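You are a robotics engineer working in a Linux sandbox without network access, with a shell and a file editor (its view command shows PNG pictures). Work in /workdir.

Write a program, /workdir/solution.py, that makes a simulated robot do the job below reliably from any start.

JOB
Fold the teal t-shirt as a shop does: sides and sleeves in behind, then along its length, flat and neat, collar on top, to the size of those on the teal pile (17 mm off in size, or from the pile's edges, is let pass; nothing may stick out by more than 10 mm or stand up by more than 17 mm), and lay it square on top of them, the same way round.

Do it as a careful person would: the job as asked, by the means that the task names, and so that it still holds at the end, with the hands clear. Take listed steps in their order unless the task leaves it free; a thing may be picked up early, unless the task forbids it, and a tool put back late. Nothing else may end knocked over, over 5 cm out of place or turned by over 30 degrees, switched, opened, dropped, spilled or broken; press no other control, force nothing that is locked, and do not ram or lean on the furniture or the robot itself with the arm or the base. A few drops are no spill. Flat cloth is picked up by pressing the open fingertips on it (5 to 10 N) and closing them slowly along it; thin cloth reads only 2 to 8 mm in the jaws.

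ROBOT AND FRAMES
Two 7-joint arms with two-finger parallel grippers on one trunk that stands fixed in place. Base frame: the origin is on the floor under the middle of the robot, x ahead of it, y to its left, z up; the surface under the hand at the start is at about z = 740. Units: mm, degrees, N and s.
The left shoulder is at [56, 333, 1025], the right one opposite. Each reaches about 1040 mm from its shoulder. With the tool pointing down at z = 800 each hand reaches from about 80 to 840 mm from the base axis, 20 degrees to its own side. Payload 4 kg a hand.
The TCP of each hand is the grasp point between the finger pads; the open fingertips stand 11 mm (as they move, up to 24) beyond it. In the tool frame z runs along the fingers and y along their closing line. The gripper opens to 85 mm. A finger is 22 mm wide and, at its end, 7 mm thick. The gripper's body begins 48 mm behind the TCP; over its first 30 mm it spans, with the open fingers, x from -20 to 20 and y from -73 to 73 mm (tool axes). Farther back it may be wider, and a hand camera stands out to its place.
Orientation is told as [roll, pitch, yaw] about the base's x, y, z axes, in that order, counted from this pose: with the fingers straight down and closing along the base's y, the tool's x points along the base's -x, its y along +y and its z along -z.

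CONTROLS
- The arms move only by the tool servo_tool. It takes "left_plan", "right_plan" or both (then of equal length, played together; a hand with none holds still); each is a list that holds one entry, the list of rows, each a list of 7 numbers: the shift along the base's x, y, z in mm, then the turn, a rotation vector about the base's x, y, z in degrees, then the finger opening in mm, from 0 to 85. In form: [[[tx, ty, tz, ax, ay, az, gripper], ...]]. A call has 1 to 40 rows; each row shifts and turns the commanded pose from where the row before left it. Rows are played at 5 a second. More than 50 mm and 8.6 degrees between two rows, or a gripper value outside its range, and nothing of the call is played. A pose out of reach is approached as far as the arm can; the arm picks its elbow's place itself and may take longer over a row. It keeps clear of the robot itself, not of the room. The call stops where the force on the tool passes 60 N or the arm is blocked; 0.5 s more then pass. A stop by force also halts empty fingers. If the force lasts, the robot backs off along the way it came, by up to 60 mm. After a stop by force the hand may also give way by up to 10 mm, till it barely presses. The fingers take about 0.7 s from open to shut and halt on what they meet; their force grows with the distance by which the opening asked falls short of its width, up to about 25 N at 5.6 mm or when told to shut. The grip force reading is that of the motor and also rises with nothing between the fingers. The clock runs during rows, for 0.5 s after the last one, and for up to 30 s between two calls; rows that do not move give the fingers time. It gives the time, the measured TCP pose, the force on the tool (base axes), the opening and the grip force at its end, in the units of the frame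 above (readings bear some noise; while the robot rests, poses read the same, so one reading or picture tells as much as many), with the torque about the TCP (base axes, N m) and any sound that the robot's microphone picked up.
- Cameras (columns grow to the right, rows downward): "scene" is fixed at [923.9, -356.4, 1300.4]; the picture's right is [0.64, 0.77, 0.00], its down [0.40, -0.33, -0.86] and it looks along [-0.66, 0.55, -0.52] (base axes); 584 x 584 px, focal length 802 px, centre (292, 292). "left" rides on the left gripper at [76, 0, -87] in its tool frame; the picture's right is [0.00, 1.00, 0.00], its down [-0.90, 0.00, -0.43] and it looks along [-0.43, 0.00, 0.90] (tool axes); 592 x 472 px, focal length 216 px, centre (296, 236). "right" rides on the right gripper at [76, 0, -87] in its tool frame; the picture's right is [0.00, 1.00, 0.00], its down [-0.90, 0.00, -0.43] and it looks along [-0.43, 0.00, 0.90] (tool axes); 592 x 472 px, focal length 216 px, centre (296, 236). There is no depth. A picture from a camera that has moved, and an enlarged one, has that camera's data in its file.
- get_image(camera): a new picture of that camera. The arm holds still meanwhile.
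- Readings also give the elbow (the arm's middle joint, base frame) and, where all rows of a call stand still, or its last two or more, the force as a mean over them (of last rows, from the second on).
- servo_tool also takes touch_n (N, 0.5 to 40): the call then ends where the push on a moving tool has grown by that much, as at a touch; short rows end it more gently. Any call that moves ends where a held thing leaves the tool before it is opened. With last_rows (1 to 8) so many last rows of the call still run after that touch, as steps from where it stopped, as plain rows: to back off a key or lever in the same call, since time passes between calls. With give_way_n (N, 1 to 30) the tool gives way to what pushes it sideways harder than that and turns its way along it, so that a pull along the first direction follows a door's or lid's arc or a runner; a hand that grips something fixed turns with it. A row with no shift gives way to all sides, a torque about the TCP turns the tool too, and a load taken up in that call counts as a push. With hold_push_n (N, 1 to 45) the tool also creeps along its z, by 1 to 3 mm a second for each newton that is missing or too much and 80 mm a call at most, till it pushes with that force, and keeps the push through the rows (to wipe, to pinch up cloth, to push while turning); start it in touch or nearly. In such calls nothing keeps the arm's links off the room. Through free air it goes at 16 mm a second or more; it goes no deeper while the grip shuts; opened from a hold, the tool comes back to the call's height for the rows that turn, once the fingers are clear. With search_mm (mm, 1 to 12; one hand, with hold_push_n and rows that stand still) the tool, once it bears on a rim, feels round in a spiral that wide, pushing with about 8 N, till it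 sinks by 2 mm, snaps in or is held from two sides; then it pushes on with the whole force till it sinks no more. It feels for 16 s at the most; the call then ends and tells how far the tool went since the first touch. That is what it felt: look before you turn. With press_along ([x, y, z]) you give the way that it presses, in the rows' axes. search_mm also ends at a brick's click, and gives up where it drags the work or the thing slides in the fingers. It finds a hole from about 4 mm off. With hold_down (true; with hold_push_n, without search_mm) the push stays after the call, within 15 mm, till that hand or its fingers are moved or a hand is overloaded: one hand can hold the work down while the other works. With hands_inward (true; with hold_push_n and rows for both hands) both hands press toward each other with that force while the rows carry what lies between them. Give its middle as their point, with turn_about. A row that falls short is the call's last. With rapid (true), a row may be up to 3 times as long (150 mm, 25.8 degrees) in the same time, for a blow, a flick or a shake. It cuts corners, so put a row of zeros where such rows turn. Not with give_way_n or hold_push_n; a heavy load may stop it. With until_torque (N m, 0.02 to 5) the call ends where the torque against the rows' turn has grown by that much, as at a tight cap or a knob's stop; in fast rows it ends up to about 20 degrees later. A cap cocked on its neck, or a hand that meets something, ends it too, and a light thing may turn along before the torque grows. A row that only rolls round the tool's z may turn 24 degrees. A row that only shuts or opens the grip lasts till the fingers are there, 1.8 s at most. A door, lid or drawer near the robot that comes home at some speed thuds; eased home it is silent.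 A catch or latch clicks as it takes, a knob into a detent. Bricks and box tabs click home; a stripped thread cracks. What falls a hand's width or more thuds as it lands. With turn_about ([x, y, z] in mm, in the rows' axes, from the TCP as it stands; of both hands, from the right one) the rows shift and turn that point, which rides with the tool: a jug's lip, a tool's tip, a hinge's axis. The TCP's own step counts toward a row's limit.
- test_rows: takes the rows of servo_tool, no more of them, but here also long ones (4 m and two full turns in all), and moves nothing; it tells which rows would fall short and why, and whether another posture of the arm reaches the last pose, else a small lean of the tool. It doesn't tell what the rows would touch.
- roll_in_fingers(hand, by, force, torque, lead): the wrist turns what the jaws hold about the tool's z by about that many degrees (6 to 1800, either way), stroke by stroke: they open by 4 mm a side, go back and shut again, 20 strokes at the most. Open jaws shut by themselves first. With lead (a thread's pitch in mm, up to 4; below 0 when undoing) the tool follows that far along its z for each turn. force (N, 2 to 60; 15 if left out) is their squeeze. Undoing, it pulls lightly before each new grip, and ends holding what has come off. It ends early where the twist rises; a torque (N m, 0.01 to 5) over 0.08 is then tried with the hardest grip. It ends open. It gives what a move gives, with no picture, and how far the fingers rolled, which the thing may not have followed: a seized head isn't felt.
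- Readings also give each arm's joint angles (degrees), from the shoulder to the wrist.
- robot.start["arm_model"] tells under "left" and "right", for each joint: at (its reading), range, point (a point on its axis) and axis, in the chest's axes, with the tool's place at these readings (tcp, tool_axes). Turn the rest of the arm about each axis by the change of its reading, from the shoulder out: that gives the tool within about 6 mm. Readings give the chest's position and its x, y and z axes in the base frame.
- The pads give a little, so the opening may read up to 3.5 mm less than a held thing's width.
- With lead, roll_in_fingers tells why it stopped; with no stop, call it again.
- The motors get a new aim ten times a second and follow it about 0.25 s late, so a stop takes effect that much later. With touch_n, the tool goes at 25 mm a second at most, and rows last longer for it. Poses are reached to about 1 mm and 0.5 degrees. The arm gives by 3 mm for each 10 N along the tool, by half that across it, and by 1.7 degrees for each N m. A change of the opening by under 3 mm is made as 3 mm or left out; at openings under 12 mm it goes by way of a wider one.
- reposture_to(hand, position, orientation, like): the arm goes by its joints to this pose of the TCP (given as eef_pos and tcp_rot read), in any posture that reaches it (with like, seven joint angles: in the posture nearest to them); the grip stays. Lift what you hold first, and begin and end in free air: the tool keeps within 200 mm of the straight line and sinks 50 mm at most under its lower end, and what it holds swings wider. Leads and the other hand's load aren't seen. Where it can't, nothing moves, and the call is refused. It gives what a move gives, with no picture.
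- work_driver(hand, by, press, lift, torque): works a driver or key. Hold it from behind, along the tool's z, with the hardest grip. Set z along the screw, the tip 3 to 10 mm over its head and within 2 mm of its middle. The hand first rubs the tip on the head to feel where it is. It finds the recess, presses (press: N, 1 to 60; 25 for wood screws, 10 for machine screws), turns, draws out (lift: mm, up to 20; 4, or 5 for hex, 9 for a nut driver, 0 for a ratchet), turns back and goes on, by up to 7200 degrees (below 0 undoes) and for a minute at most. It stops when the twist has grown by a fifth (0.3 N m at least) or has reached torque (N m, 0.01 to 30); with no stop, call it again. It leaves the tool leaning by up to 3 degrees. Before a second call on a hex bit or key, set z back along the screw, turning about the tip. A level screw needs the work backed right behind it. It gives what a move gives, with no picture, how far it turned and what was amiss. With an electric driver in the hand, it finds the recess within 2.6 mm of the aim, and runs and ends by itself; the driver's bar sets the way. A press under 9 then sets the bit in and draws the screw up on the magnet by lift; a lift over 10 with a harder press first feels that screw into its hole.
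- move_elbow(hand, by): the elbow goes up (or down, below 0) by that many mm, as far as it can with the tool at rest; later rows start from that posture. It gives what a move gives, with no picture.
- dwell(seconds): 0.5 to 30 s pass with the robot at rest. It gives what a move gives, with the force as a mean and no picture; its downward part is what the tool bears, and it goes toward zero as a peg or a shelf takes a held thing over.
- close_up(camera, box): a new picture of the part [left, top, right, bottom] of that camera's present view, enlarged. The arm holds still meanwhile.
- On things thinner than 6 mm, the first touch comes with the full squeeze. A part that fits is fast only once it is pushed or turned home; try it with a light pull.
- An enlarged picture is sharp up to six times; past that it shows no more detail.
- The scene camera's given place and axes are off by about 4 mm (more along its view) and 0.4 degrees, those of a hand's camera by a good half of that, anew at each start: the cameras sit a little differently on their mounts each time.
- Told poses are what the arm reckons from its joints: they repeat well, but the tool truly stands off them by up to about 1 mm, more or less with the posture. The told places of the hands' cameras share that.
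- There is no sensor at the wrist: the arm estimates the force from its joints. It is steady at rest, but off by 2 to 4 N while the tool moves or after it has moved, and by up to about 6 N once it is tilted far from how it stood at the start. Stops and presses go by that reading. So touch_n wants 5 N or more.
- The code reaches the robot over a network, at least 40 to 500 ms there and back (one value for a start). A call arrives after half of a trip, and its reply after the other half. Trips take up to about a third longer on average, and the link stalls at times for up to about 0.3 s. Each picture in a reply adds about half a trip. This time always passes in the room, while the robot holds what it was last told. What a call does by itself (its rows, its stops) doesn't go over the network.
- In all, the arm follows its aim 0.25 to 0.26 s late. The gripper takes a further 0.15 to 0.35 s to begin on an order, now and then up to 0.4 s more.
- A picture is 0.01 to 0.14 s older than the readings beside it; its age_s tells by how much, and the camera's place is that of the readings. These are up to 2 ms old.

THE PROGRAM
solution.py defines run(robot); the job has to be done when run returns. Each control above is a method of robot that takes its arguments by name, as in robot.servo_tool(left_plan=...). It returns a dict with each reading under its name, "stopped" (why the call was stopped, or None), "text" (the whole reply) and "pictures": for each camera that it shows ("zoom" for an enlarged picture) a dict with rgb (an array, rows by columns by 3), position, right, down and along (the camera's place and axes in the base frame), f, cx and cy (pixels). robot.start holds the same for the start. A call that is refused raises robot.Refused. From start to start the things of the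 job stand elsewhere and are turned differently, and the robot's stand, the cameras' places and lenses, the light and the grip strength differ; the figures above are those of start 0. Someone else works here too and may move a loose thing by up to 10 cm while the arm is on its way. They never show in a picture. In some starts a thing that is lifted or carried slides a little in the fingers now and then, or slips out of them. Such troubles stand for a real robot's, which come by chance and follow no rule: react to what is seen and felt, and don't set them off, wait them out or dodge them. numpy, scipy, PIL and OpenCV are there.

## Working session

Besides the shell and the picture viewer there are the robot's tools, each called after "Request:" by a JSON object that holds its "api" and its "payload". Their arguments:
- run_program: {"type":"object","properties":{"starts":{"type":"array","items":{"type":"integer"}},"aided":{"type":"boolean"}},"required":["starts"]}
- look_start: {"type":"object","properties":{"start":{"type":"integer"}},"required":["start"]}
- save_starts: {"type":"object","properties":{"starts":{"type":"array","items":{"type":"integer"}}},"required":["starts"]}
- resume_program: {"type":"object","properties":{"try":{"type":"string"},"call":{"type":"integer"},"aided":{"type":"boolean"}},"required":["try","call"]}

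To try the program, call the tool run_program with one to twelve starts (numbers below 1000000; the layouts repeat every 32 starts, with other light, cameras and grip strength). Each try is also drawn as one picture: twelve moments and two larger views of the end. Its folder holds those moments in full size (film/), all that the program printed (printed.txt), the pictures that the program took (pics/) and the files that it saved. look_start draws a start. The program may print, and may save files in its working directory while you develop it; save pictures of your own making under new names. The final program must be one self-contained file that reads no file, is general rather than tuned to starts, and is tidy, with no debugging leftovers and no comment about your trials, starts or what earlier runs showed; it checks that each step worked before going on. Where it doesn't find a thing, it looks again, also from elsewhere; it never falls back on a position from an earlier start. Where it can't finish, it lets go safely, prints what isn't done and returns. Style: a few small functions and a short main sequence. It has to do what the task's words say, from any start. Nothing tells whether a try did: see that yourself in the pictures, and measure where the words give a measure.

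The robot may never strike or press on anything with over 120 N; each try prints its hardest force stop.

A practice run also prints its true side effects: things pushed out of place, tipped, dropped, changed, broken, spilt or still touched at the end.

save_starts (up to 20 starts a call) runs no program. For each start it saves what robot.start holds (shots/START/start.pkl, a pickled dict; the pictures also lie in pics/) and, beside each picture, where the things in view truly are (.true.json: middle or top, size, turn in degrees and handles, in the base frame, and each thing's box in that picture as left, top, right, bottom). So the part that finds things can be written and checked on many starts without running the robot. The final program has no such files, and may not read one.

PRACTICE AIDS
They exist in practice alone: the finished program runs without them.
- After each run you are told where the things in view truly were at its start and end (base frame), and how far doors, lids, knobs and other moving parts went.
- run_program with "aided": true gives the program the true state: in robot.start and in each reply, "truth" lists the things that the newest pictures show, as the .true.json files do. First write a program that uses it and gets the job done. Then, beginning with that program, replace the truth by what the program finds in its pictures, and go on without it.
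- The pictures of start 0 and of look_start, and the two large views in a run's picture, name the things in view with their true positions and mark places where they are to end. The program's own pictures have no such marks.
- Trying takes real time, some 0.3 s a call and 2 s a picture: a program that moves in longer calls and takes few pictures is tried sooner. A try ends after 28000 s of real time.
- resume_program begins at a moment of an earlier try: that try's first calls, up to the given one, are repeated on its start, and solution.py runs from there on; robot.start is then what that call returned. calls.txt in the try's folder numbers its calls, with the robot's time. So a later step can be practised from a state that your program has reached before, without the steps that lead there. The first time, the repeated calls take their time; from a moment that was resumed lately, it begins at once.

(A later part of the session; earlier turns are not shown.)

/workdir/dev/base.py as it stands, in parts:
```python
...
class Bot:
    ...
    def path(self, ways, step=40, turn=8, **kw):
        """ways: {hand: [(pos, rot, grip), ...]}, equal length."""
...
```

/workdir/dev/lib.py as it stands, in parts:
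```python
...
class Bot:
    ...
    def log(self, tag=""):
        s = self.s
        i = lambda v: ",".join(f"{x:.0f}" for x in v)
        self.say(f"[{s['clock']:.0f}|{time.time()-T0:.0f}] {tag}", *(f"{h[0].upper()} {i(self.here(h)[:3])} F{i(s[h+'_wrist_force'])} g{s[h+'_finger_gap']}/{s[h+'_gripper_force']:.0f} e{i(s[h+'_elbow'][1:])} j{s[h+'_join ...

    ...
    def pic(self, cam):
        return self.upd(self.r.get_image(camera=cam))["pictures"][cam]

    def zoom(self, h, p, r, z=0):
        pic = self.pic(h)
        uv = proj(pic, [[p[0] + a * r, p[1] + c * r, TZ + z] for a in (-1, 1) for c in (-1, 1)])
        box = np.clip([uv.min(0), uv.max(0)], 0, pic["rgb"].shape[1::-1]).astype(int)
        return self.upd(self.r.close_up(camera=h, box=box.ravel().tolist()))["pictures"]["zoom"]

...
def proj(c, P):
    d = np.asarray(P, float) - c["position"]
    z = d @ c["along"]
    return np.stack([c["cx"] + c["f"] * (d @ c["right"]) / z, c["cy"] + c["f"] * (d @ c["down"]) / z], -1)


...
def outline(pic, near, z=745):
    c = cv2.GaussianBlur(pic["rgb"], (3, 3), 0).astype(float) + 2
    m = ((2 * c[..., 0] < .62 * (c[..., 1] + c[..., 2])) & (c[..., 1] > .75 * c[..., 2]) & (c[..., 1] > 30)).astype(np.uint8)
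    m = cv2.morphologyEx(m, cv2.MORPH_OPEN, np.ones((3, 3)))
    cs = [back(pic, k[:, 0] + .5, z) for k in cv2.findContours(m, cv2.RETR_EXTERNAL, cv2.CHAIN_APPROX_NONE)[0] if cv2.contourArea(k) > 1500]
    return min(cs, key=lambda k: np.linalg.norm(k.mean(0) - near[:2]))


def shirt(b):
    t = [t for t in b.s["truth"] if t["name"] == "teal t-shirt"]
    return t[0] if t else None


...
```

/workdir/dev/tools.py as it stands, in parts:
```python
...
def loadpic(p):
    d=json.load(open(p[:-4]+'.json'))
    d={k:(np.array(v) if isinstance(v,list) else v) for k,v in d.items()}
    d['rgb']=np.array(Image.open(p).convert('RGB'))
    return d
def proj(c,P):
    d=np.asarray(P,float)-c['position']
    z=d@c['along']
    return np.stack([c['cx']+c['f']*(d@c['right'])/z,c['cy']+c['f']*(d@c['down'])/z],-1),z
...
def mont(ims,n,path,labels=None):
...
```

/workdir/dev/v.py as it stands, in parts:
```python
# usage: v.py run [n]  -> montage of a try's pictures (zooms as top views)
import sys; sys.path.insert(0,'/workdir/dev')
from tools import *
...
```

View /tmp/o.jpg

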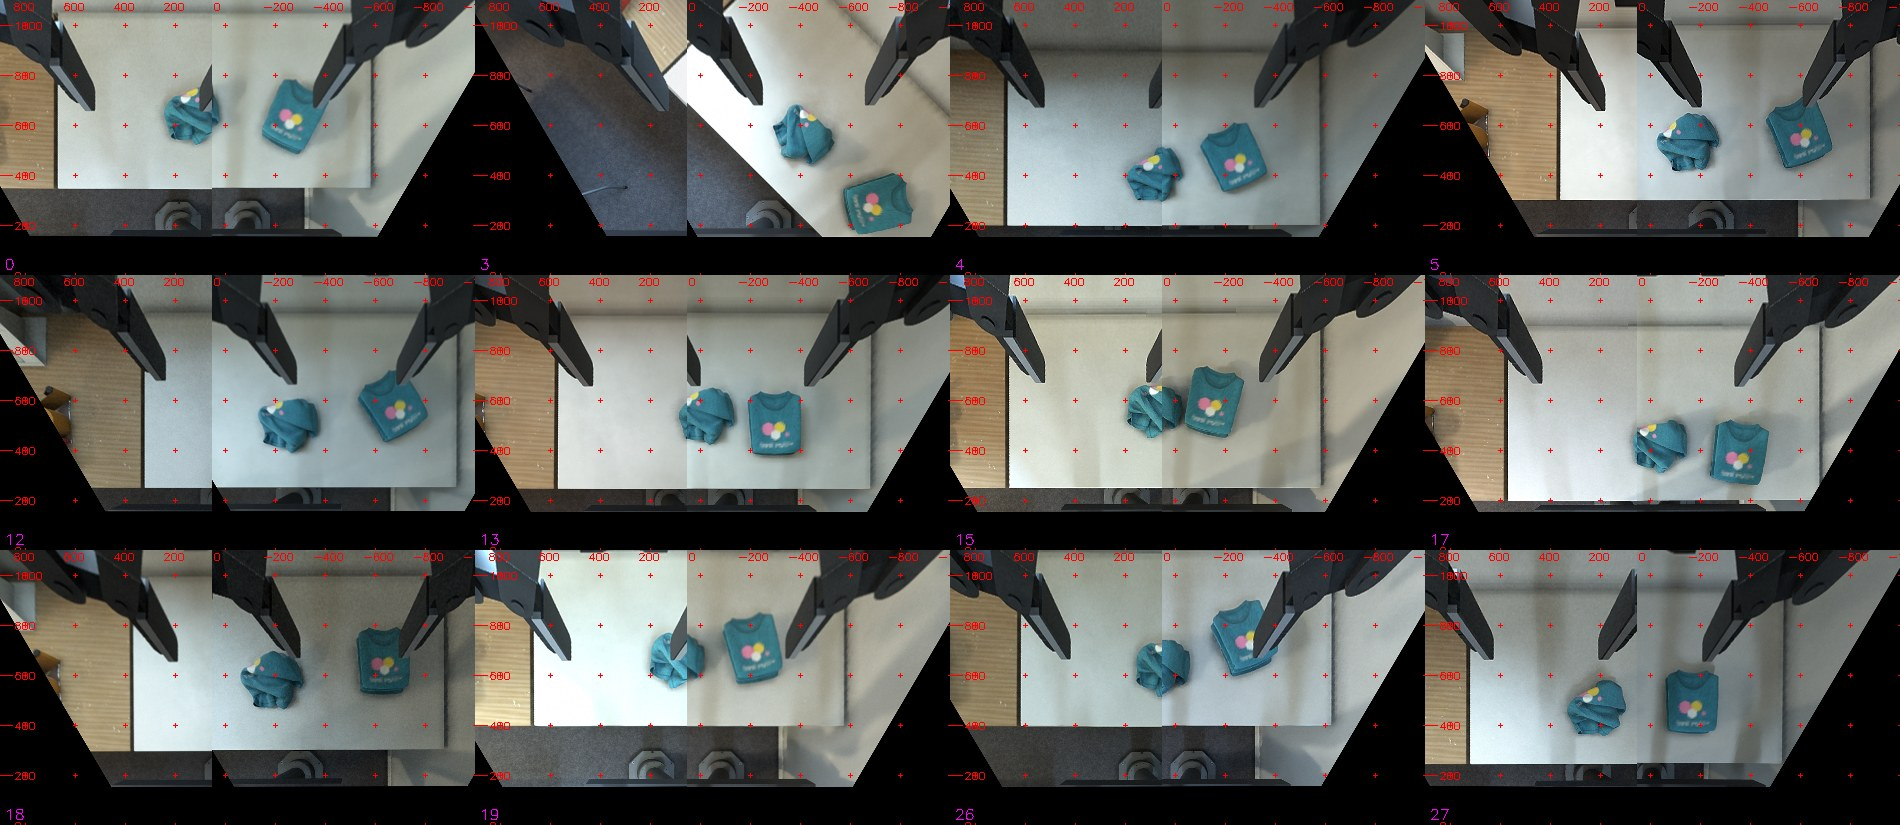

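View /tmp/o2.jpg

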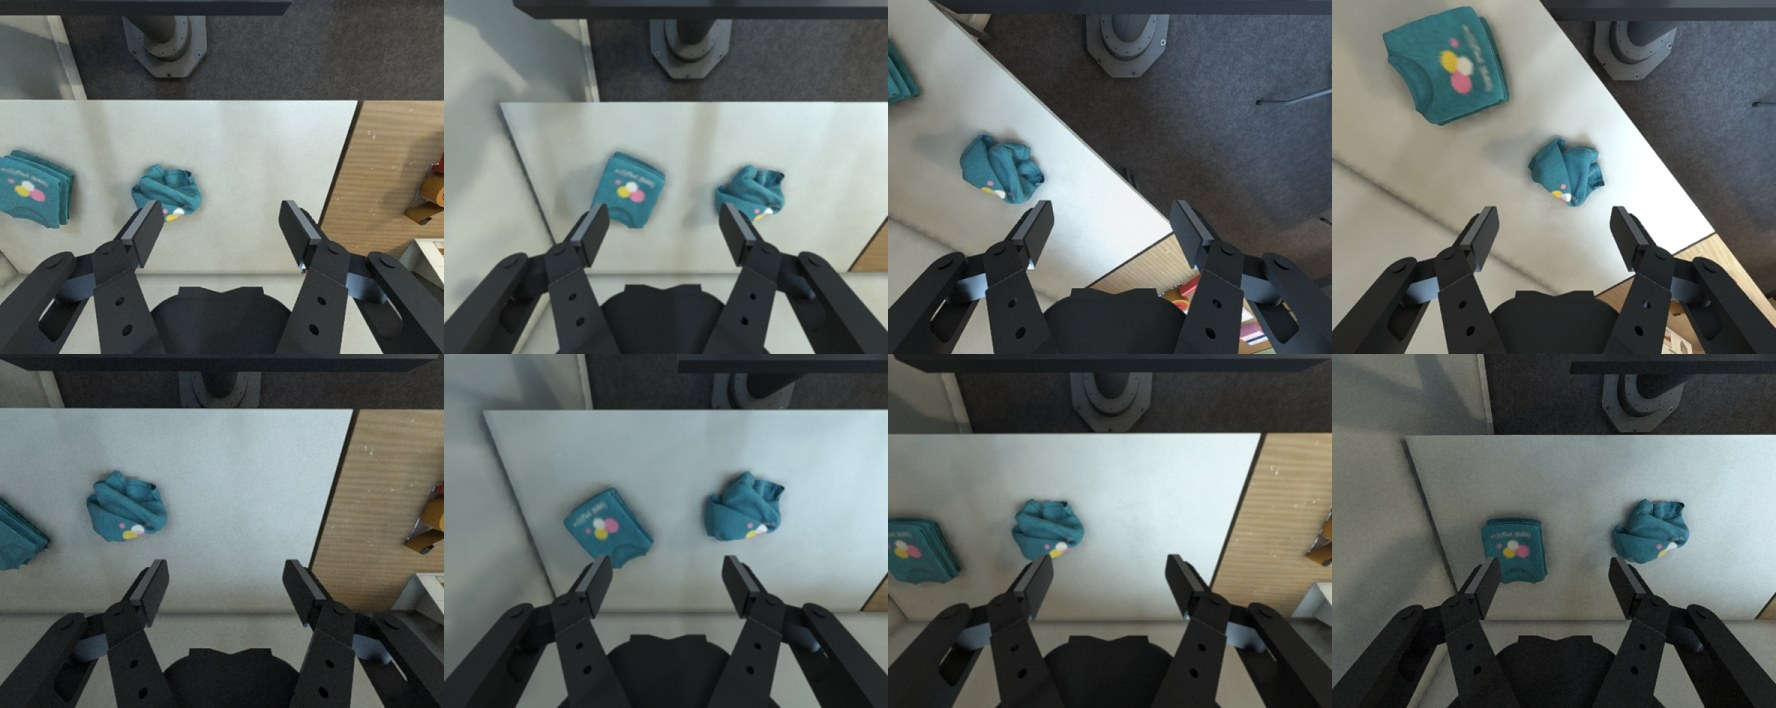

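```bash
cd /workdir; cat dev/e3.py | head -60; cat dev/e5.py | head -50; cat > dev/tab.py <<'E'
import sys; sys.path.insert(0,'/workdir/dev')
from tools import *
def unit(deg): return np.array([np.cos(np.radians(deg)), np.sin(np.radians(deg))])
def sample(pics,P):
    out=np.full(P.shape[:-1],np.nan)
    for c in pics:
        uv,z=proj(c,np.concatenate([P,np.full_like(P[...,:1],740)],-1))
        g=cv2.GaussianBlur(c['rgb'].astype('f').mean(2),(3,3),0)
        v=cv2.remap(g,uv[...,0].astype('f')-.5,uv[...,1].astype('f')-.5,cv2.INTER_LINEAR)
        ok=(z>0)&(uv[...,0]>1)&(uv[...,0]<590)&(uv[...,1]>1)&(uv[...,1]<258)
        out=np.where(ok&np.isnan(out),v,out)
    return out
def edge(pics,o,heads,half,dists):
    best=(-1,)
    for a in heads:
        P=o+dists[:,None,None]*unit(a)+np.linspace(-half,half,41)[None,:,None]*unit(a+90)
        I=np.log(sample(pics,P)+5)
        d=I[:-3]-I[3:]
        sc=np.nan_to_num(np.clip(d,-.5,.5)).mean(1)
        k=sc.argmax()
        if sc[k]>best[0]: best=(sc[k],a,dists[k+1]+1.5)
    return best
if __name__=='__main__':
  out=[]
  for s in range(32):
    st=pickle.load(open(f'shots/{s}/start.pkl','rb'))
    T=json.load(open(sorted(glob.glob(f'shots/{s}/pics/*scene.true.json'))[0]))
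    T=T if isinstance(T,list) else T.get('things',T)
    for f in glob.glob(f'shots/{s}/pics/*t.true.json'):
        t=json.load(open(f)); T=T+(t if isinstance(t,list) else t.get('things',t))
    heap=np.array([t for t in T if t['name']=='teal t-shirt'][0]['centre'][:2])
    pl=max([t for t in T if t['name']=='folded teal t-shirt'],key=lambda t:t['centre'][2])
    pics=[st['pictures'][h] for h in ('left','right')]
    sc,a,d=edge(pics,heap,np.arange(120,241,1.),350,np.arange(120,450,3.))
    e=heap+d*unit(a)
    sc2,a2,d2=edge(pics,e-120*unit(a),[a-90],90,np.arange(250,800,3.))
    l=e+d2*unit(a2)
    print(s,'heap',heap.astype(int),'pile',np.array(pl['centre'][:2]).astype(int),int(pl.get('yaw',pl.get('turn',0))+90),'edge',a-180,int(e@unit(a-180)),'%.2f'%sc,'left',int(l@unit(a2)),'%.2f'%sc2)
    out.append((s,heap,pl['centre'][:2],pl.get('yaw',0)+90,a-180,e@unit(a-180),l@unit(a2)))
  pickle.dump(out,open('dev/layouts.pkl','wb'))
E
python3 dev/tab.py
```

```text
def pinch(b, hands, var):
    e = 0.02
    if var == 0:
        b.rows({h: [[0, 0, -4, 0, 0, 0, 40]] * 2 + [[e, 0, 0, 0, 0, 0, 40]] for h in hands}, hold_push_n=7); b.log("push")
        b.rows({h: [[e, 0, 0, 0, 0, 0, 0]] * 5 for h in hands}, hold_push_n=7)
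    elif var == 1:
        b.rows({h: [[e, 0, 0, 0, 0, 0, g] for g in (40, 40, 40, 32, 24, 16, 0, 0, 0, 0)] for h in hands}, hold_push_n=7)
    else:
        b.rows({h: [[0, 0, (762.5 - b.pos(h)[2]) / 2, 0, 0, 0, 40]] * 2 + [[e, 0, 0, 0, 0, 0, 40]] + [[0, 0, .4, 0, 0, 0, 0]] * 5 for h in hands})
    b.log("shut")


def run(robot):
    b = Bot(robot)
    n = start_no(b)
    var = {9: 0, 22: 1, 2: 2, 13: 0, 24: 1, 25: 2}[n]
    f, ang = heap_frame(b)
    p = f(405, 105)
    b.path({"left": [([500, 300, 1000], tool(90), 40), ([*p, 880], tool(180 + ang), 40), ([*p, 778], None, 40)], "right": [([500, -300, 1100], tool(-90), 85), ([520, -300, 1150], tool(-180, 25), 85), (None, None, None)]})
    b.log("above")
    pinch(b, ["left"], var)
    b.path({"left": [([*p, 900], None, 0), ([550, 0, 1280], tool(180, 45, -30), 0), ([550, -30, 1200], tool(180, 35, -30), 0), ([540, 400, 800], tool(180), 0)], "right": [(None, None, None)] * 3 + [([520, -50, 1150], None, 85)]}, step=45); b.log("laid")
    b.pic("right"); tell(b)
    t = shirt(b)
    q = np.array(t["own_corners"][2][:2]); d = np.array(t["neck"][:2]) - q; d /= np.linalg.norm(d)
    q = q + 15 * d
    a = np.degrees(np.arctan2(d[1], d[0]))
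    b.path({"right": [([*q, 860], tool(a - 90 - 180 + 90), 40), ([*q, 778], None, 40)]}); b.log("above")
    pinch(b, ["right"], var)
    yc = 150
    W = {9: 380, 22: 400, 2: 400, 13: 390, 24: 380, 25: 410}[n] / 2
    b.path({"left": [([540, 380, 900], None, 0), ([650, yc + W, 1220], tool(180, 40, 0), 0)], "right": [([540, 30, 900], None, 0), ([650, yc - W, 1220], tool(-90, 40, 0), 0)]}, step=45); b.log("hang")
    print(b.s["left_wrist_force"], b.s["right_wrist_force"])
    b.pic("left"); b.pic("right"); b.pic("scene"); tell(b)
    b.path({"left": [([780, yc + W, 1150], tool(180, 40, 0), 0), ([700, yc + W, 1000], tool(180, 25, 0), 0), ([420, yc + W, 780], tool(180), 0)], "right": [([780, yc - W, 1150], tool(-90, 40, 0), 0), ([700, yc - W, 1000], tool(-90, 25, 0), 0), ([420, yc - W, 780], tool(-90), 0)]}, step=45); b.log("laid")
    b.rows({h: [[0, 0, .1, 0, 0, 0, 40]] * 4 + [[0, 0, 40, 0, 0, 0, 85]] * 2 for h in HANDS})
    b.path({"left": [([500, yc + 150, 1150], tool(180, 25), 85)], "right": [([500, yc - 300, 1150], tool(-180, 25), 85)]}); b.log("look")
    b.pic("left"); b.pic("right"); tell(b)
    b.zoom("left", [200, 0, 550, 280])


def frame(b):
    t = shirt(b)
    A, B, N = (np.array(v[:2]) for v in (*t["own_corners"][:2], t["neck"]))
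    o = (A + B) / 2
    u = (N - o) / np.linalg.norm(N - o)
    return o, u, np.array([u[1], -u[0]])


def run(robot):
    b = Bot(robot)
    b.pic("left")
    t = shirt(b)
    A = np.array(t["own_corners"][0][:2]) + [-14, -6]
    B = np.array(t["own_corners"][1][:2]) + [-14, 6]
    b.path({"left": [tip(A, 60, 180, 25, g=40), tip(A, 10, 180, 25, g=40)], "right": [tip(B, 60, 180, 25, g=40), tip(B, 10, 180, 25, g=40)]})
    pinch(b, HANDS)
    xc, W = 530, 138
    def both(x, y, a, z, tl, tr):
        d = np.array([-np.sin(np.radians(a)), np.cos(np.radians(a))]) * W
        return tip([x + d[0], y + d[1]], z, 180 + a, *tl), tip([x - d[0], y - d[1]], z, 180 + a, *tr)
    way = [both(660, 160, 0, 150, (25, 0), (25, 0)), both(530, 200, -30, 440, (35, -10), (35, 20)), both(xc, 330, -90, 450, (35, -10), (40, 65)),
           both(xc, 330, -90, 380, (30, -20), (35, 65)), both(xc, 220, -90, 220, (25, -40), (20, 65)), both(xc, -30, -90, 25, (25, -70), (0, 0)), both(xc, -50, -90, 8, (25, -70), (0, 0))]
    b.path({h: [w[i] for w in way] for i, h in enumerate(HANDS)}); b.log("laid")
    b.pic("scene")
    letgo(b, HANDS)
    C = look(b, xc, 160)
    o, u, v = frame(b)   # v points away from the robot
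    S, T = (C - o) @ u, (C - o) @ v
    ang = np.degrees(np.arctan2(v[1], v[0]))
    for sg in (1, -1):
        th = np.max(sg * T[abs(S - 25) < 8]); ts = np.max(sg * T[abs(S - 335) < 8])
        print("edge", th, ts)
        pts = {"right": (20, th - 12), "left": (335, ts - 12)}
        def P(h, k, z, tilt, g=0, more=0):
            s, t0 = pts[h]
            t1 = 2 * 94 - t0 + 6 - more
            return tip(o + u * s + v * sg * (t0 + (t1 - t0) * k), z * (1 if z < 20 or k == 0 else (t0 - 94) / 60), 180 + ang, tilt * sg, ang, g)
        t0, t1 = (0, 35) if sg > 0 else (-25, 10)
        b.path({h: [P(h, 0, 80, t0, 30), P(h, 0, 10, t0, 30)] for h in HANDS})
        pinch(b, HANDS, 30)
        b.path({h: [P(h, k, z, t0 + (t1 - t0) * k) for k, z in ((.12, 30), (.5, 55), (.85, 35), (1, 14))] for h in HANDS}, step=25); b.log("over")
        b.pic("scene")
        letgo(b, HANDS, 30, (*(-v * sg * 10), 10))
        look(b, xc, 160)
0 heap [637 127] pile [ 614 -264] -26 edge 0.0 347 0.47 left 669 0.50
1 heap [527  79] pile [ 504 -266] -15 edge 0.0 249 0.37 left 663 0.50
2 heap [536 100] pile [ 489 -298] 10 edge 0.0 297 0.50 left 609 0.44
3 heap [ 541 -419] pile [ 285 -692] -76 edge -45.0 443 0.42 left 352 0.00
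4 heap [407  77] pile [ 464 -221] 23 edge 0.0 204 0.10 left 670 0.50
5 heap [ 527 -171] pile [ 552 -578] 20 edge 0.0 300 0.50 left 356 0.50
6 heap [541 -62] pile [ 678 -358] -20 edge 0.0 350 0.50 left 516 0.50
7 heap [618 137] pile [ 566 -316] -16 edge 0.0 349 0.50 left 667 0.50
8 heap [631 -62] pile [ 592 -384] -5 edge 0.0 395 0.49 left 564 0.46
9 heap [480  50] pile [ 544 -399] 5 edge 0.0 298 0.50 left 568 0.50
10 heap [616  77] pile [ 642 -292] 31 edge 0.0 398 0.49 left 670 0.50
11 heap [610 -33] pile [ 631 -308] -19 edge 0.0 398 0.49 left 560 0.50
12 heap [ 501 -271] pile [ 561 -654] 31 edge 0.0 250 0.50 left 319 0.50
13 heap [537 -34] pile [ 498 -289] 1 edge 50.0 113 0.07 left -169 0.00
14 heap [549 -19] pile [ 581 -392] -4 edge 0.0 298 0.50 left 568 0.50
15 heap [556  79] pile [ 575 -151] -14 edge 0.0 251 0.41 left 660 0.44
16 heap [523  24] pile [ 491 -246] 29 edge 0.0 299 0.50 left 611 0.50
17 heap [422 -47] pile [ 388 -338] -10 edge 0.0 201 0.42 left 567 0.38
18 heap [ 573 -210] pile [ 635 -624] 1 edge 0.0 301 0.50 left 365 0.50
19 heap [655  86] pile [ 683 -206] 13 edge 0.0 398 0.47 left 664 0.50
20 heap [621 -18] pile [ 613 -262] 32 edge 0.0 400 0.50 left 569 0.50
21 heap [447  56] pile [ 527 -271] -31 edge 0.0 205 0.39 left 562 0.28
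22 heap [482 -40] pile [ 618 -333] -4 edge 0.0 300 0.50 left 568 0.50
23 heap [553  33] pile [ 612 -216] 15 edge 0.0 350 0.50 left 614 0.50
24 heap [592  35] pile [ 548 -321] -19 edge 0.0 299 0.49 left 565 0.46
25 heap [492   0] pile [ 574 -372] -24 edge 0.0 250 0.48 left 515 0.50
26 heap [626  41] pile [ 719 -265] 23 edge 0.0 399 0.49 left 616 0.50
27 heap [472 214] pile [ 483 -152] -1 edge 0.0 251 0.37 left 717 0.50
28 heap [559  70] pile [ 609 -181] -33 edge 0.0 347 0.49 left 663 0.50
29 heap [633  77] pile [ 650 -250] -11 edge 0.0 400 0.50 left 658 0.49
30 heap [588 146] pile [ 644 -268] -3 edge 0.0 346 0.50 left 664 0.50
31 heap [581  58] pile [ 642 -273] -27 edge 0.0 348 0.50 left 663 0.50
```

```bash
cd /workdir; cat > /tmp/m.py <<'E'
import sys; sys.path.insert(0,'/workdir/dev')
from tools import *
ims=[]
for s in [17,3]:
    c=loadpic(sorted(glob.glob(f'runs/009_start{s}/pics/*zoom.png'))[0])['rgb']
    c=(255*(c/255.)**.7).astype('uint8')
    b=c[90:420,130:460] if s==17 else c[20:350,40:370]
    ims.append(cv2.resize(b,(800,800),interpolation=cv2.INTER_CUBIC))
mont(ims,2,'/tmp/o.jpg')
E
python3 /tmp/m.py
```

```text
(no output)
```

View /tmp/o.jpg

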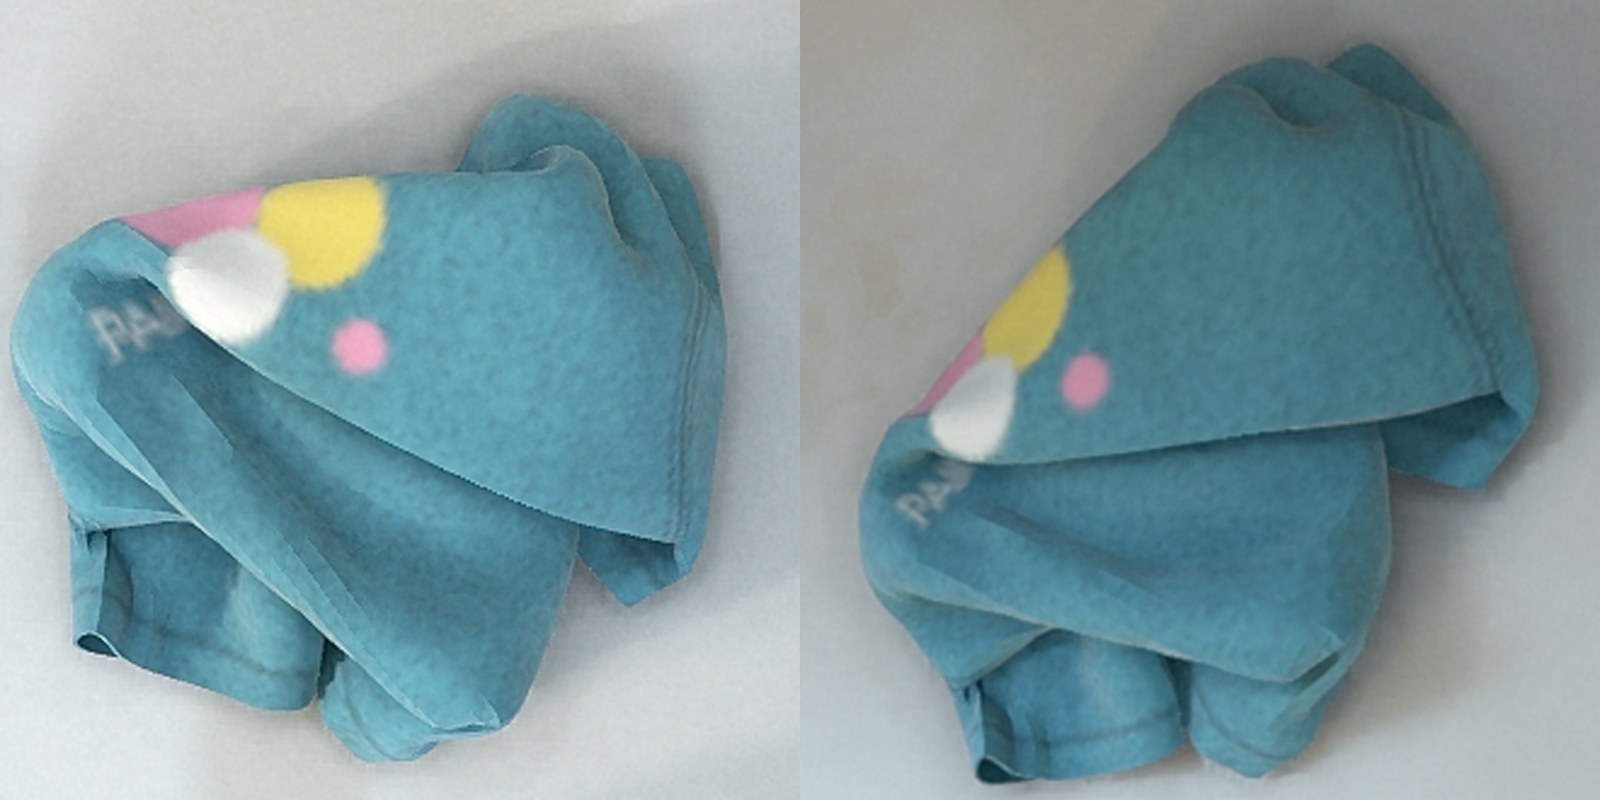

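```bash
cd /workdir; python3 - <<'E'
import pickle,numpy as np
st=pickle.load(open('shots/0/start.pkl','rb'))
for h in ('left','right'):
    m=st['arm_model'][h]
    print(h,m if not isinstance(m,dict) else {k:v for k,v in m.items()})
for s in range(32):
    st=pickle.load(open(f'shots/{s}/start.pkl','rb'))
    print(s,*[np.array(st[h+k]).round().astype(int).tolist() for h in ('left','right') for k in ('_eef_pos','_tcp_rot','_joint angles')])
E
for s in 0 12 19 27; do tail -1 runs/009_start$s/log.txt | cut -c1-300; done
```

```text
left {'at': [-50.03, 33.54, -86.93, 90.62, 33.64, 87.68, 142.27], 'range': [[-175.0, 175.0], [-126.0, 126.0], [-175.0, 175.0], [2.0, 145.0], [-175.0, 175.0], [-117.0, 117.0], [-175.0, 175.0]], 'point': [[60.0, 330.0, -128.4], [55.9, 333.5, 0.0], [125.7, 426.6, 175.4], [197.2, 511.4, 354.2], [358.7, 379.6, 349.7], [442.3, 314.7, 345.6], [442.7, 314.7, 178.2]], 'axis': [[0.0, 0.0, -1.0], [-0.7664, 0.6423, 0.0], [0.3549, 0.4234, 0.8335], [0.4936, 0.6723, -0.5517], [0.7902, -0.6117, -0.0386], [0.6122, 0.7907, 0.0022], [0.0028, 0.0006, -1.0]], 'slides': [False, False, False, False, False, False, False], 'tcp': [443.1, 314.8, 36.1], 'tool_axes': [[-1.0, 0.0003, -0.0028], [0.0003, 1.0, 0.0006], [0.0028, 0.0006, -1.0]]}
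right {'at': [-1.89, 19.72, -39.39, 85.83, 12.59, 78.85, 141.72], 'range': [[-175.0, 175.0], [-126.0, 126.0], [-175.0, 175.0], [2.0, 145.0], [-175.0, 175.0], [-117.0, 117.0], [-175.0, 175.0]], 'point': [[60.0, -330.0, -128.4], [59.8, -335.4, 0.0], [130.6, -344.1, 198.0], [197.9, -341.4, 397.4], [354.8, -209.6, 358.9], [436.4, -145.1, 338.6], [436.5, -144.7, 171.1]], 'axis': [[0.0, 0.0, 1.0], [0.033, 0.9995, 0.0], [-0.3373, 0.0111, -0.9413], [-0.5716, 0.7921, 0.2141], [-0.7706, -0.6079, 0.1916], [-0.6193, 0.7852, 0.0003], [-0.0012, -0.0013, 1.0]], 'slides': [False, False, False, False, False, False, False], 'tcp': [436.6, -144.6, 29.1], 'tool_axes': [[-1.0, 0.0003, -0.0012], [0.0003, 1.0, 0.0013], [0.0012, 0.0013, -1.0]]}
0 [443, 315, 1061] [0, 0, 0] [-50, 34, -87, 91, 34, 88, 142] [436, -145, 1054] [0, 0, 0] [-2, 20, -39, 86, 13, 79, 142]
1 [470, 274, 1043] [0, 0, 0] [-32, 25, -59, 88, 22, 79, 151] [538, -78, 1006] [0, 0, 0] [14, 36, -26, 67, 15, 80, 141]
2 [491, 232, 996] [0, 0, 0] [-12, 25, -37, 90, 16, 71, 153] [509, -191, 1031] [0, 0, 0] [-13, 31, -51, 79, 24, 81, 142]
3 [451, -90, 1078] [0, 0, 0] [39, 40, -22, 45, 14, 97, 126] [421, -455, 1082] [0, 0, 0] [34, 17, 72, 91, -16, 84, -141]
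4 [440, 319, 1067] [0, 0, 0] [-50, 40, -96, 90, 40, 94, 136] [532, -107, 1001] [0, 0, 0] [6, 35, -34, 72, 20, 79, 140]
5 [376, -3, 1055] [0, 0, 0] [48, 21, 3, 79, -1, 80, 135] [479, -404, 1058] [0, 0, 0] [28, 21, 55, 86, -17, 81, -152]
6 [525, 143, 1030] [0, 0, 0] [-1, 33, -41, 72, 21, 82, 141] [414, -200, 1093] [0, 0, 0] [-27, 18, -64, 87, 16, 85, 143]
7 [536, 420, 1053] [0, 0, 0] [10, 26, 35, 75, -15, 84, -156] [436, -145, 1082] [0, 0, 0] [-4, 20, -42, 81, 13, 84, 141]
8 [410, 208, 1078] [0, 0, 0] [-35, 28, -83, 90, 27, 87, 131] [499, -216, 1049] [0, 0, 0] [-18, 29, -54, 80, 23, 83, 145]
9 [502, 208, 1049] [0, 0, 0] [-7, 25, -35, 79, 14, 80, 152] [502, -209, 1027] [0, 0, 0] [-16, 30, -52, 82, 23, 79, 144]
10 [514, 357, 1025] [0, 0, 0] [-43, 40, -74, 83, 38, 86, 150] [442, -127, 1042] [0, 0, 0] [2, 22, -38, 85, 13, 78, 140]
11 [518, 261, 1007] [0, 0, 0] [-31, 43, -75, 83, 41, 85, 136] [504, -203, 1016] [0, 0, 0] [-13, 29, -47, 83, 21, 77, 145]
12 [376, 15, 1059] [0, 0, 0] [44, 19, -1, 81, 0, 80, 135] [435, -489, 1088] [0, 0, 0] [16, 17, 54, 85, -13, 85, -142]
13 [499, 215, 1024] [0, 0, 0] [-8, 25, -34, 84, 14, 76, 153] [505, -202, 1037] [0, 0, 0] [-15, 30, -50, 80, 23, 81, 144]
14 [481, 252, 1036] [0, 0, 0] [-7, 19, -25, 87, 8, 75, 162] [482, -251, 997] [0, 0, 0] [-31, 34, -67, 91, 32, 76, 139]
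15 [519, 329, 1006] [0, 0, 0] [-38, 38, -67, 84, 34, 81, 150] [441, -131, 1065] [0, 0, 0] [0, 21, -41, 82, 14, 82, 140]
16 [464, 283, 1081] [0, 0, 0] [-31, 21, -54, 84, 16, 84, 157] [437, -143, 1052] [0, 0, 0] [-3, 20, -42, 86, 14, 79, 140]
17 [496, 223, 1011] [0, 0, 0] [-19, 29, -51, 86, 23, 76, 146] [435, -147, 1066] [0, 0, 0] [-3, 20, -41, 84, 13, 81, 142]
18 [376, -9, 1041] [0, 0, 0] [49, 22, 3, 80, -1, 78, 134] [456, -500, 1035] [0, 0, 0] [7, 20, 43, 89, -14, 77, -142]
19 [434, 327, 1098] [0, 0, 0] [124, -40, 76, 89, 39, 100, 136] [524, -143, 1014] [0, 0, 0] [1, 32, -37, 75, 19, 79, 143]
20 [495, 225, 1009] [0, 0, 0] [-10, 25, -35, 87, 15, 73, 153] [495, -223, 1060] [0, 0, 0] [-24, 32, -64, 79, 28, 86, 141]
21 [506, 199, 1009] [0, 0, 0] [-10, 29, -42, 83, 20, 75, 147] [435, -149, 1064] [0, 0, 0] [-3, 19, -40, 85, 12, 80, 142]
22 [420, 189, 1068] [0, 0, 0] [1, 12, -25, 90, 5, 79, 153] [439, -138, 1057] [0, 0, 0] [1, 20, -36, 84, 12, 80, 142]
23 [425, 176, 1062] [0, 0, 0] [-9, 16, -42, 89, 11, 79, 146] [516, -171, 1024] [0, 0, 0] [-5, 30, -41, 78, 20, 79, 144]
24 [511, 186, 1012] [0, 0, 0] [-12, 32, -50, 81, 24, 78, 142] [514, -175, 1040] [0, 0, 0] [-7, 30, -44, 76, 21, 82, 144]
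25 [431, 161, 1077] [0, 0, 0] [-1, 16, -34, 85, 9, 82, 147] [424, -180, 1072] [0, 0, 0] [-19, 20, -58, 87, 17, 82, 141]
26 [494, 227, 1020] [0, 0, 0] [-13, 25, -40, 85, 16, 75, 152] [444, -120, 1076] [0, 0, 0] [8, 20, -29, 80, 10, 83, 143]
27 [468, 417, 1009] [0, 0, 0] [24, 21, 50, 95, -17, 72, -150] [376, -11, 1002] [0, 0, 0] [44, 21, -2, 88, 1, 70, 134]
28 [532, 331, 1002] [0, 0, 0] [29, 28, 46, 85, -21, 76, -161] [453, -78, 1056] [0, 0, 0] [20, 23, -20, 77, 8, 81, 141]
29 [476, 263, 999] [0, 0, 0] [-12, 20, -29, 93, 10, 69, 161] [446, -112, 1102] [0, 0, 0] [9, 21, -31, 74, 10, 88, 141]
30 [465, 280, 1038] [0, 0, 0] [135, -47, 81, 93, 46, 94, 127] [534, -102, 1023] [0, 0, 0] [8, 35, -33, 68, 18, 82, 141]
31 [474, 265, 1070] [0, 0, 0] [-29, 24, -58, 83, 20, 84, 152] [532, -111, 1010] [0, 0, 0] [6, 34, -34, 71, 19, 80, 141]
  8.90039464e+00  5.38018734e-02  8.50000000e+01] [6.9, 30.4, -29.9, 69.2, 20.2, 76.6, -35.8] [5.4, 18.6, -4.0, 76.3, 2.7, 76.4, -9.9]
  8.90028718e+00  6.93359027e-02  8.50000000e+01] [82.8, 51.9, 40.9, 37.9, -3.1, 79.7, -59.7] [-30.4, 27.3, 17.5, 63.4, -14.4, 84.2, 46.1]
  8.99999083e+00  1.00412420e-01  8.50000000e+01] [175.2, -46.5, 108.0, 63.3, 51.4, 90.9, -53.7] [12.8, 30.2, -1.3, 58.1, 2.8, 83.0, -14.0]
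  8.89980214e+00 -1.15936534e-01  8.50000000e+01] [42.8, 1.9, 22.8, 104.5, 2.5, 65.0, -20.9] [51.3, 6.1, 24.4, 92.7, 1.7, 73.9, -27.6]
```

```bash
cd /workdir; cat > /tmp/m.py <<'E'
import sys; sys.path.insert(0,'/workdir/dev')
from tools import *
import lib
S=[0,3,4,5,12,13,15,17,18,19,26,27]
im=np.full((900,900,3),255,np.uint8)
def true(s):
    T=[]
    for f in glob.glob(f'shots/{s}/pics/*.true.json'):
        t=json.load(open(f)); T=T+(t if isinstance(t,list) else t.get('things',t))
    P={t['centre'][2]:t for t in T if t['name']=='folded teal t-shirt'}
    return [P[k] for k in sorted(P)]
for s in S:
    c=loadpic(sorted(glob.glob(f'runs/009_start{s}/pics/*zoom.png'))[1])
    P=true(s); t=P[-1]
    o=complex(*t['centre'][:2]); u=np.exp(1j*np.radians(t['yaw']+90))
    k=lib.outline(c,np.array(t['centre']),793)@[1,1j]
    q=(k-o)/u
    print(s,t['centre'][2],t['size'],'s %.0f %.0f t %.0f %.0f'%(q.real.min(),q.real.max(),q.imag.min(),q.imag.max()),[(np.round((complex(*p['centre'][:2])-o)/u),round(p['yaw']-t['yaw'])) for p in P[:-1]], c['position'].round())
    cv2.polylines(im,[np.c_[450-3*q.imag,450-3*q.real].astype(int)],True,tuple(int(x) for x in np.random.randint(0,200,3)),1)
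for a in range(-140,141,20):
    cv2.putText(im,str(a),(2,450-3*a),0,.4,(0,0,0)); cv2.putText(im,str(a),(440-3*a,10),0,.4,(0,0,0))
    for b in range(-140,141,20): cv2.drawMarker(im,(450-3*a,450-3*b),(255,0,0),0,4)
Image.fromarray(im).save('/tmp/o.png')
E
python3 /tmp/m.py
```

```text
0 792.0 [189.0, 229.0, 21.0] s -113 104 t -87 95 [(np.complex128(-4+1j), -2), (np.complex128(2+8j), 1)] [ 611. -265. 1190.]
3 792.0 [189.0, 229.0, 21.0] s -114 104 t -90 94 [(np.complex128(-4-0j), -2), (np.complex128(2+7j), 1)] [ 312. -671. 1197.]
4 792.0 [189.0, 229.0, 21.0] s -111 107 t -86 97 [(np.complex128(-0-3j), -1), (np.complex128(4+1j), 2)] [ 460. -221. 1191.]
5 792.0 [189.0, 229.0, 21.0] s -115 105 t -88 95 [(np.complex128(1-1j), -1), (np.complex128(5+4j), 1)] [ 548. -578. 1191.]
12 792.0 [189.0, 229.0, 21.0] s -110 107 t -90 92 [(np.complex128(-3-5j), -2), (np.complex128(2+2j), 1)] [ 558. -656. 1191.]
13 792.0 [189.0, 229.0, 21.0] s -111 109 t -88 97 [(np.complex128(-0-2j), -2), (np.complex128(7+6j), 1)] [ 492. -289. 1191.]
15 792.0 [189.0, 229.0, 21.0] s -113 106 t -90 93 [(np.complex128(-5j), -2), (np.complex128(6-0j), 1)] [ 570. -152. 1191.]
17 792.0 [189.0, 229.0, 21.0] s -110 109 t -92 91 [(np.complex128(-8j), -1), (np.complex128(6-2j), 2)] [ 385. -338. 1191.]
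18 792.0 [189.0, 229.0, 21.0] s -112 105 t -88 93 [(np.complex128(-0-2j), -1), (np.complex128(7+7j), 1)] [ 632. -623. 1191.]
19 792.0 [189.0, 229.0, 21.0] s -110 106 t -88 93 [(np.complex128(3+2j), -2), (np.complex128(8+8j), 1)] [ 680. -205. 1190.]
26 792.0 [189.0, 229.0, 21.0] s -112 107 t -90 93 [(np.complex128(-0-3j), -2), (np.complex128(4+2j), 1)] [ 715. -265. 1191.]
27 792.0 [189.0, 229.0, 21.0] s -110 108 t -89 92 [(np.complex128(-3j), -2), (np.complex128(7+5j), 1)] [ 479. -151. 1191.]
```

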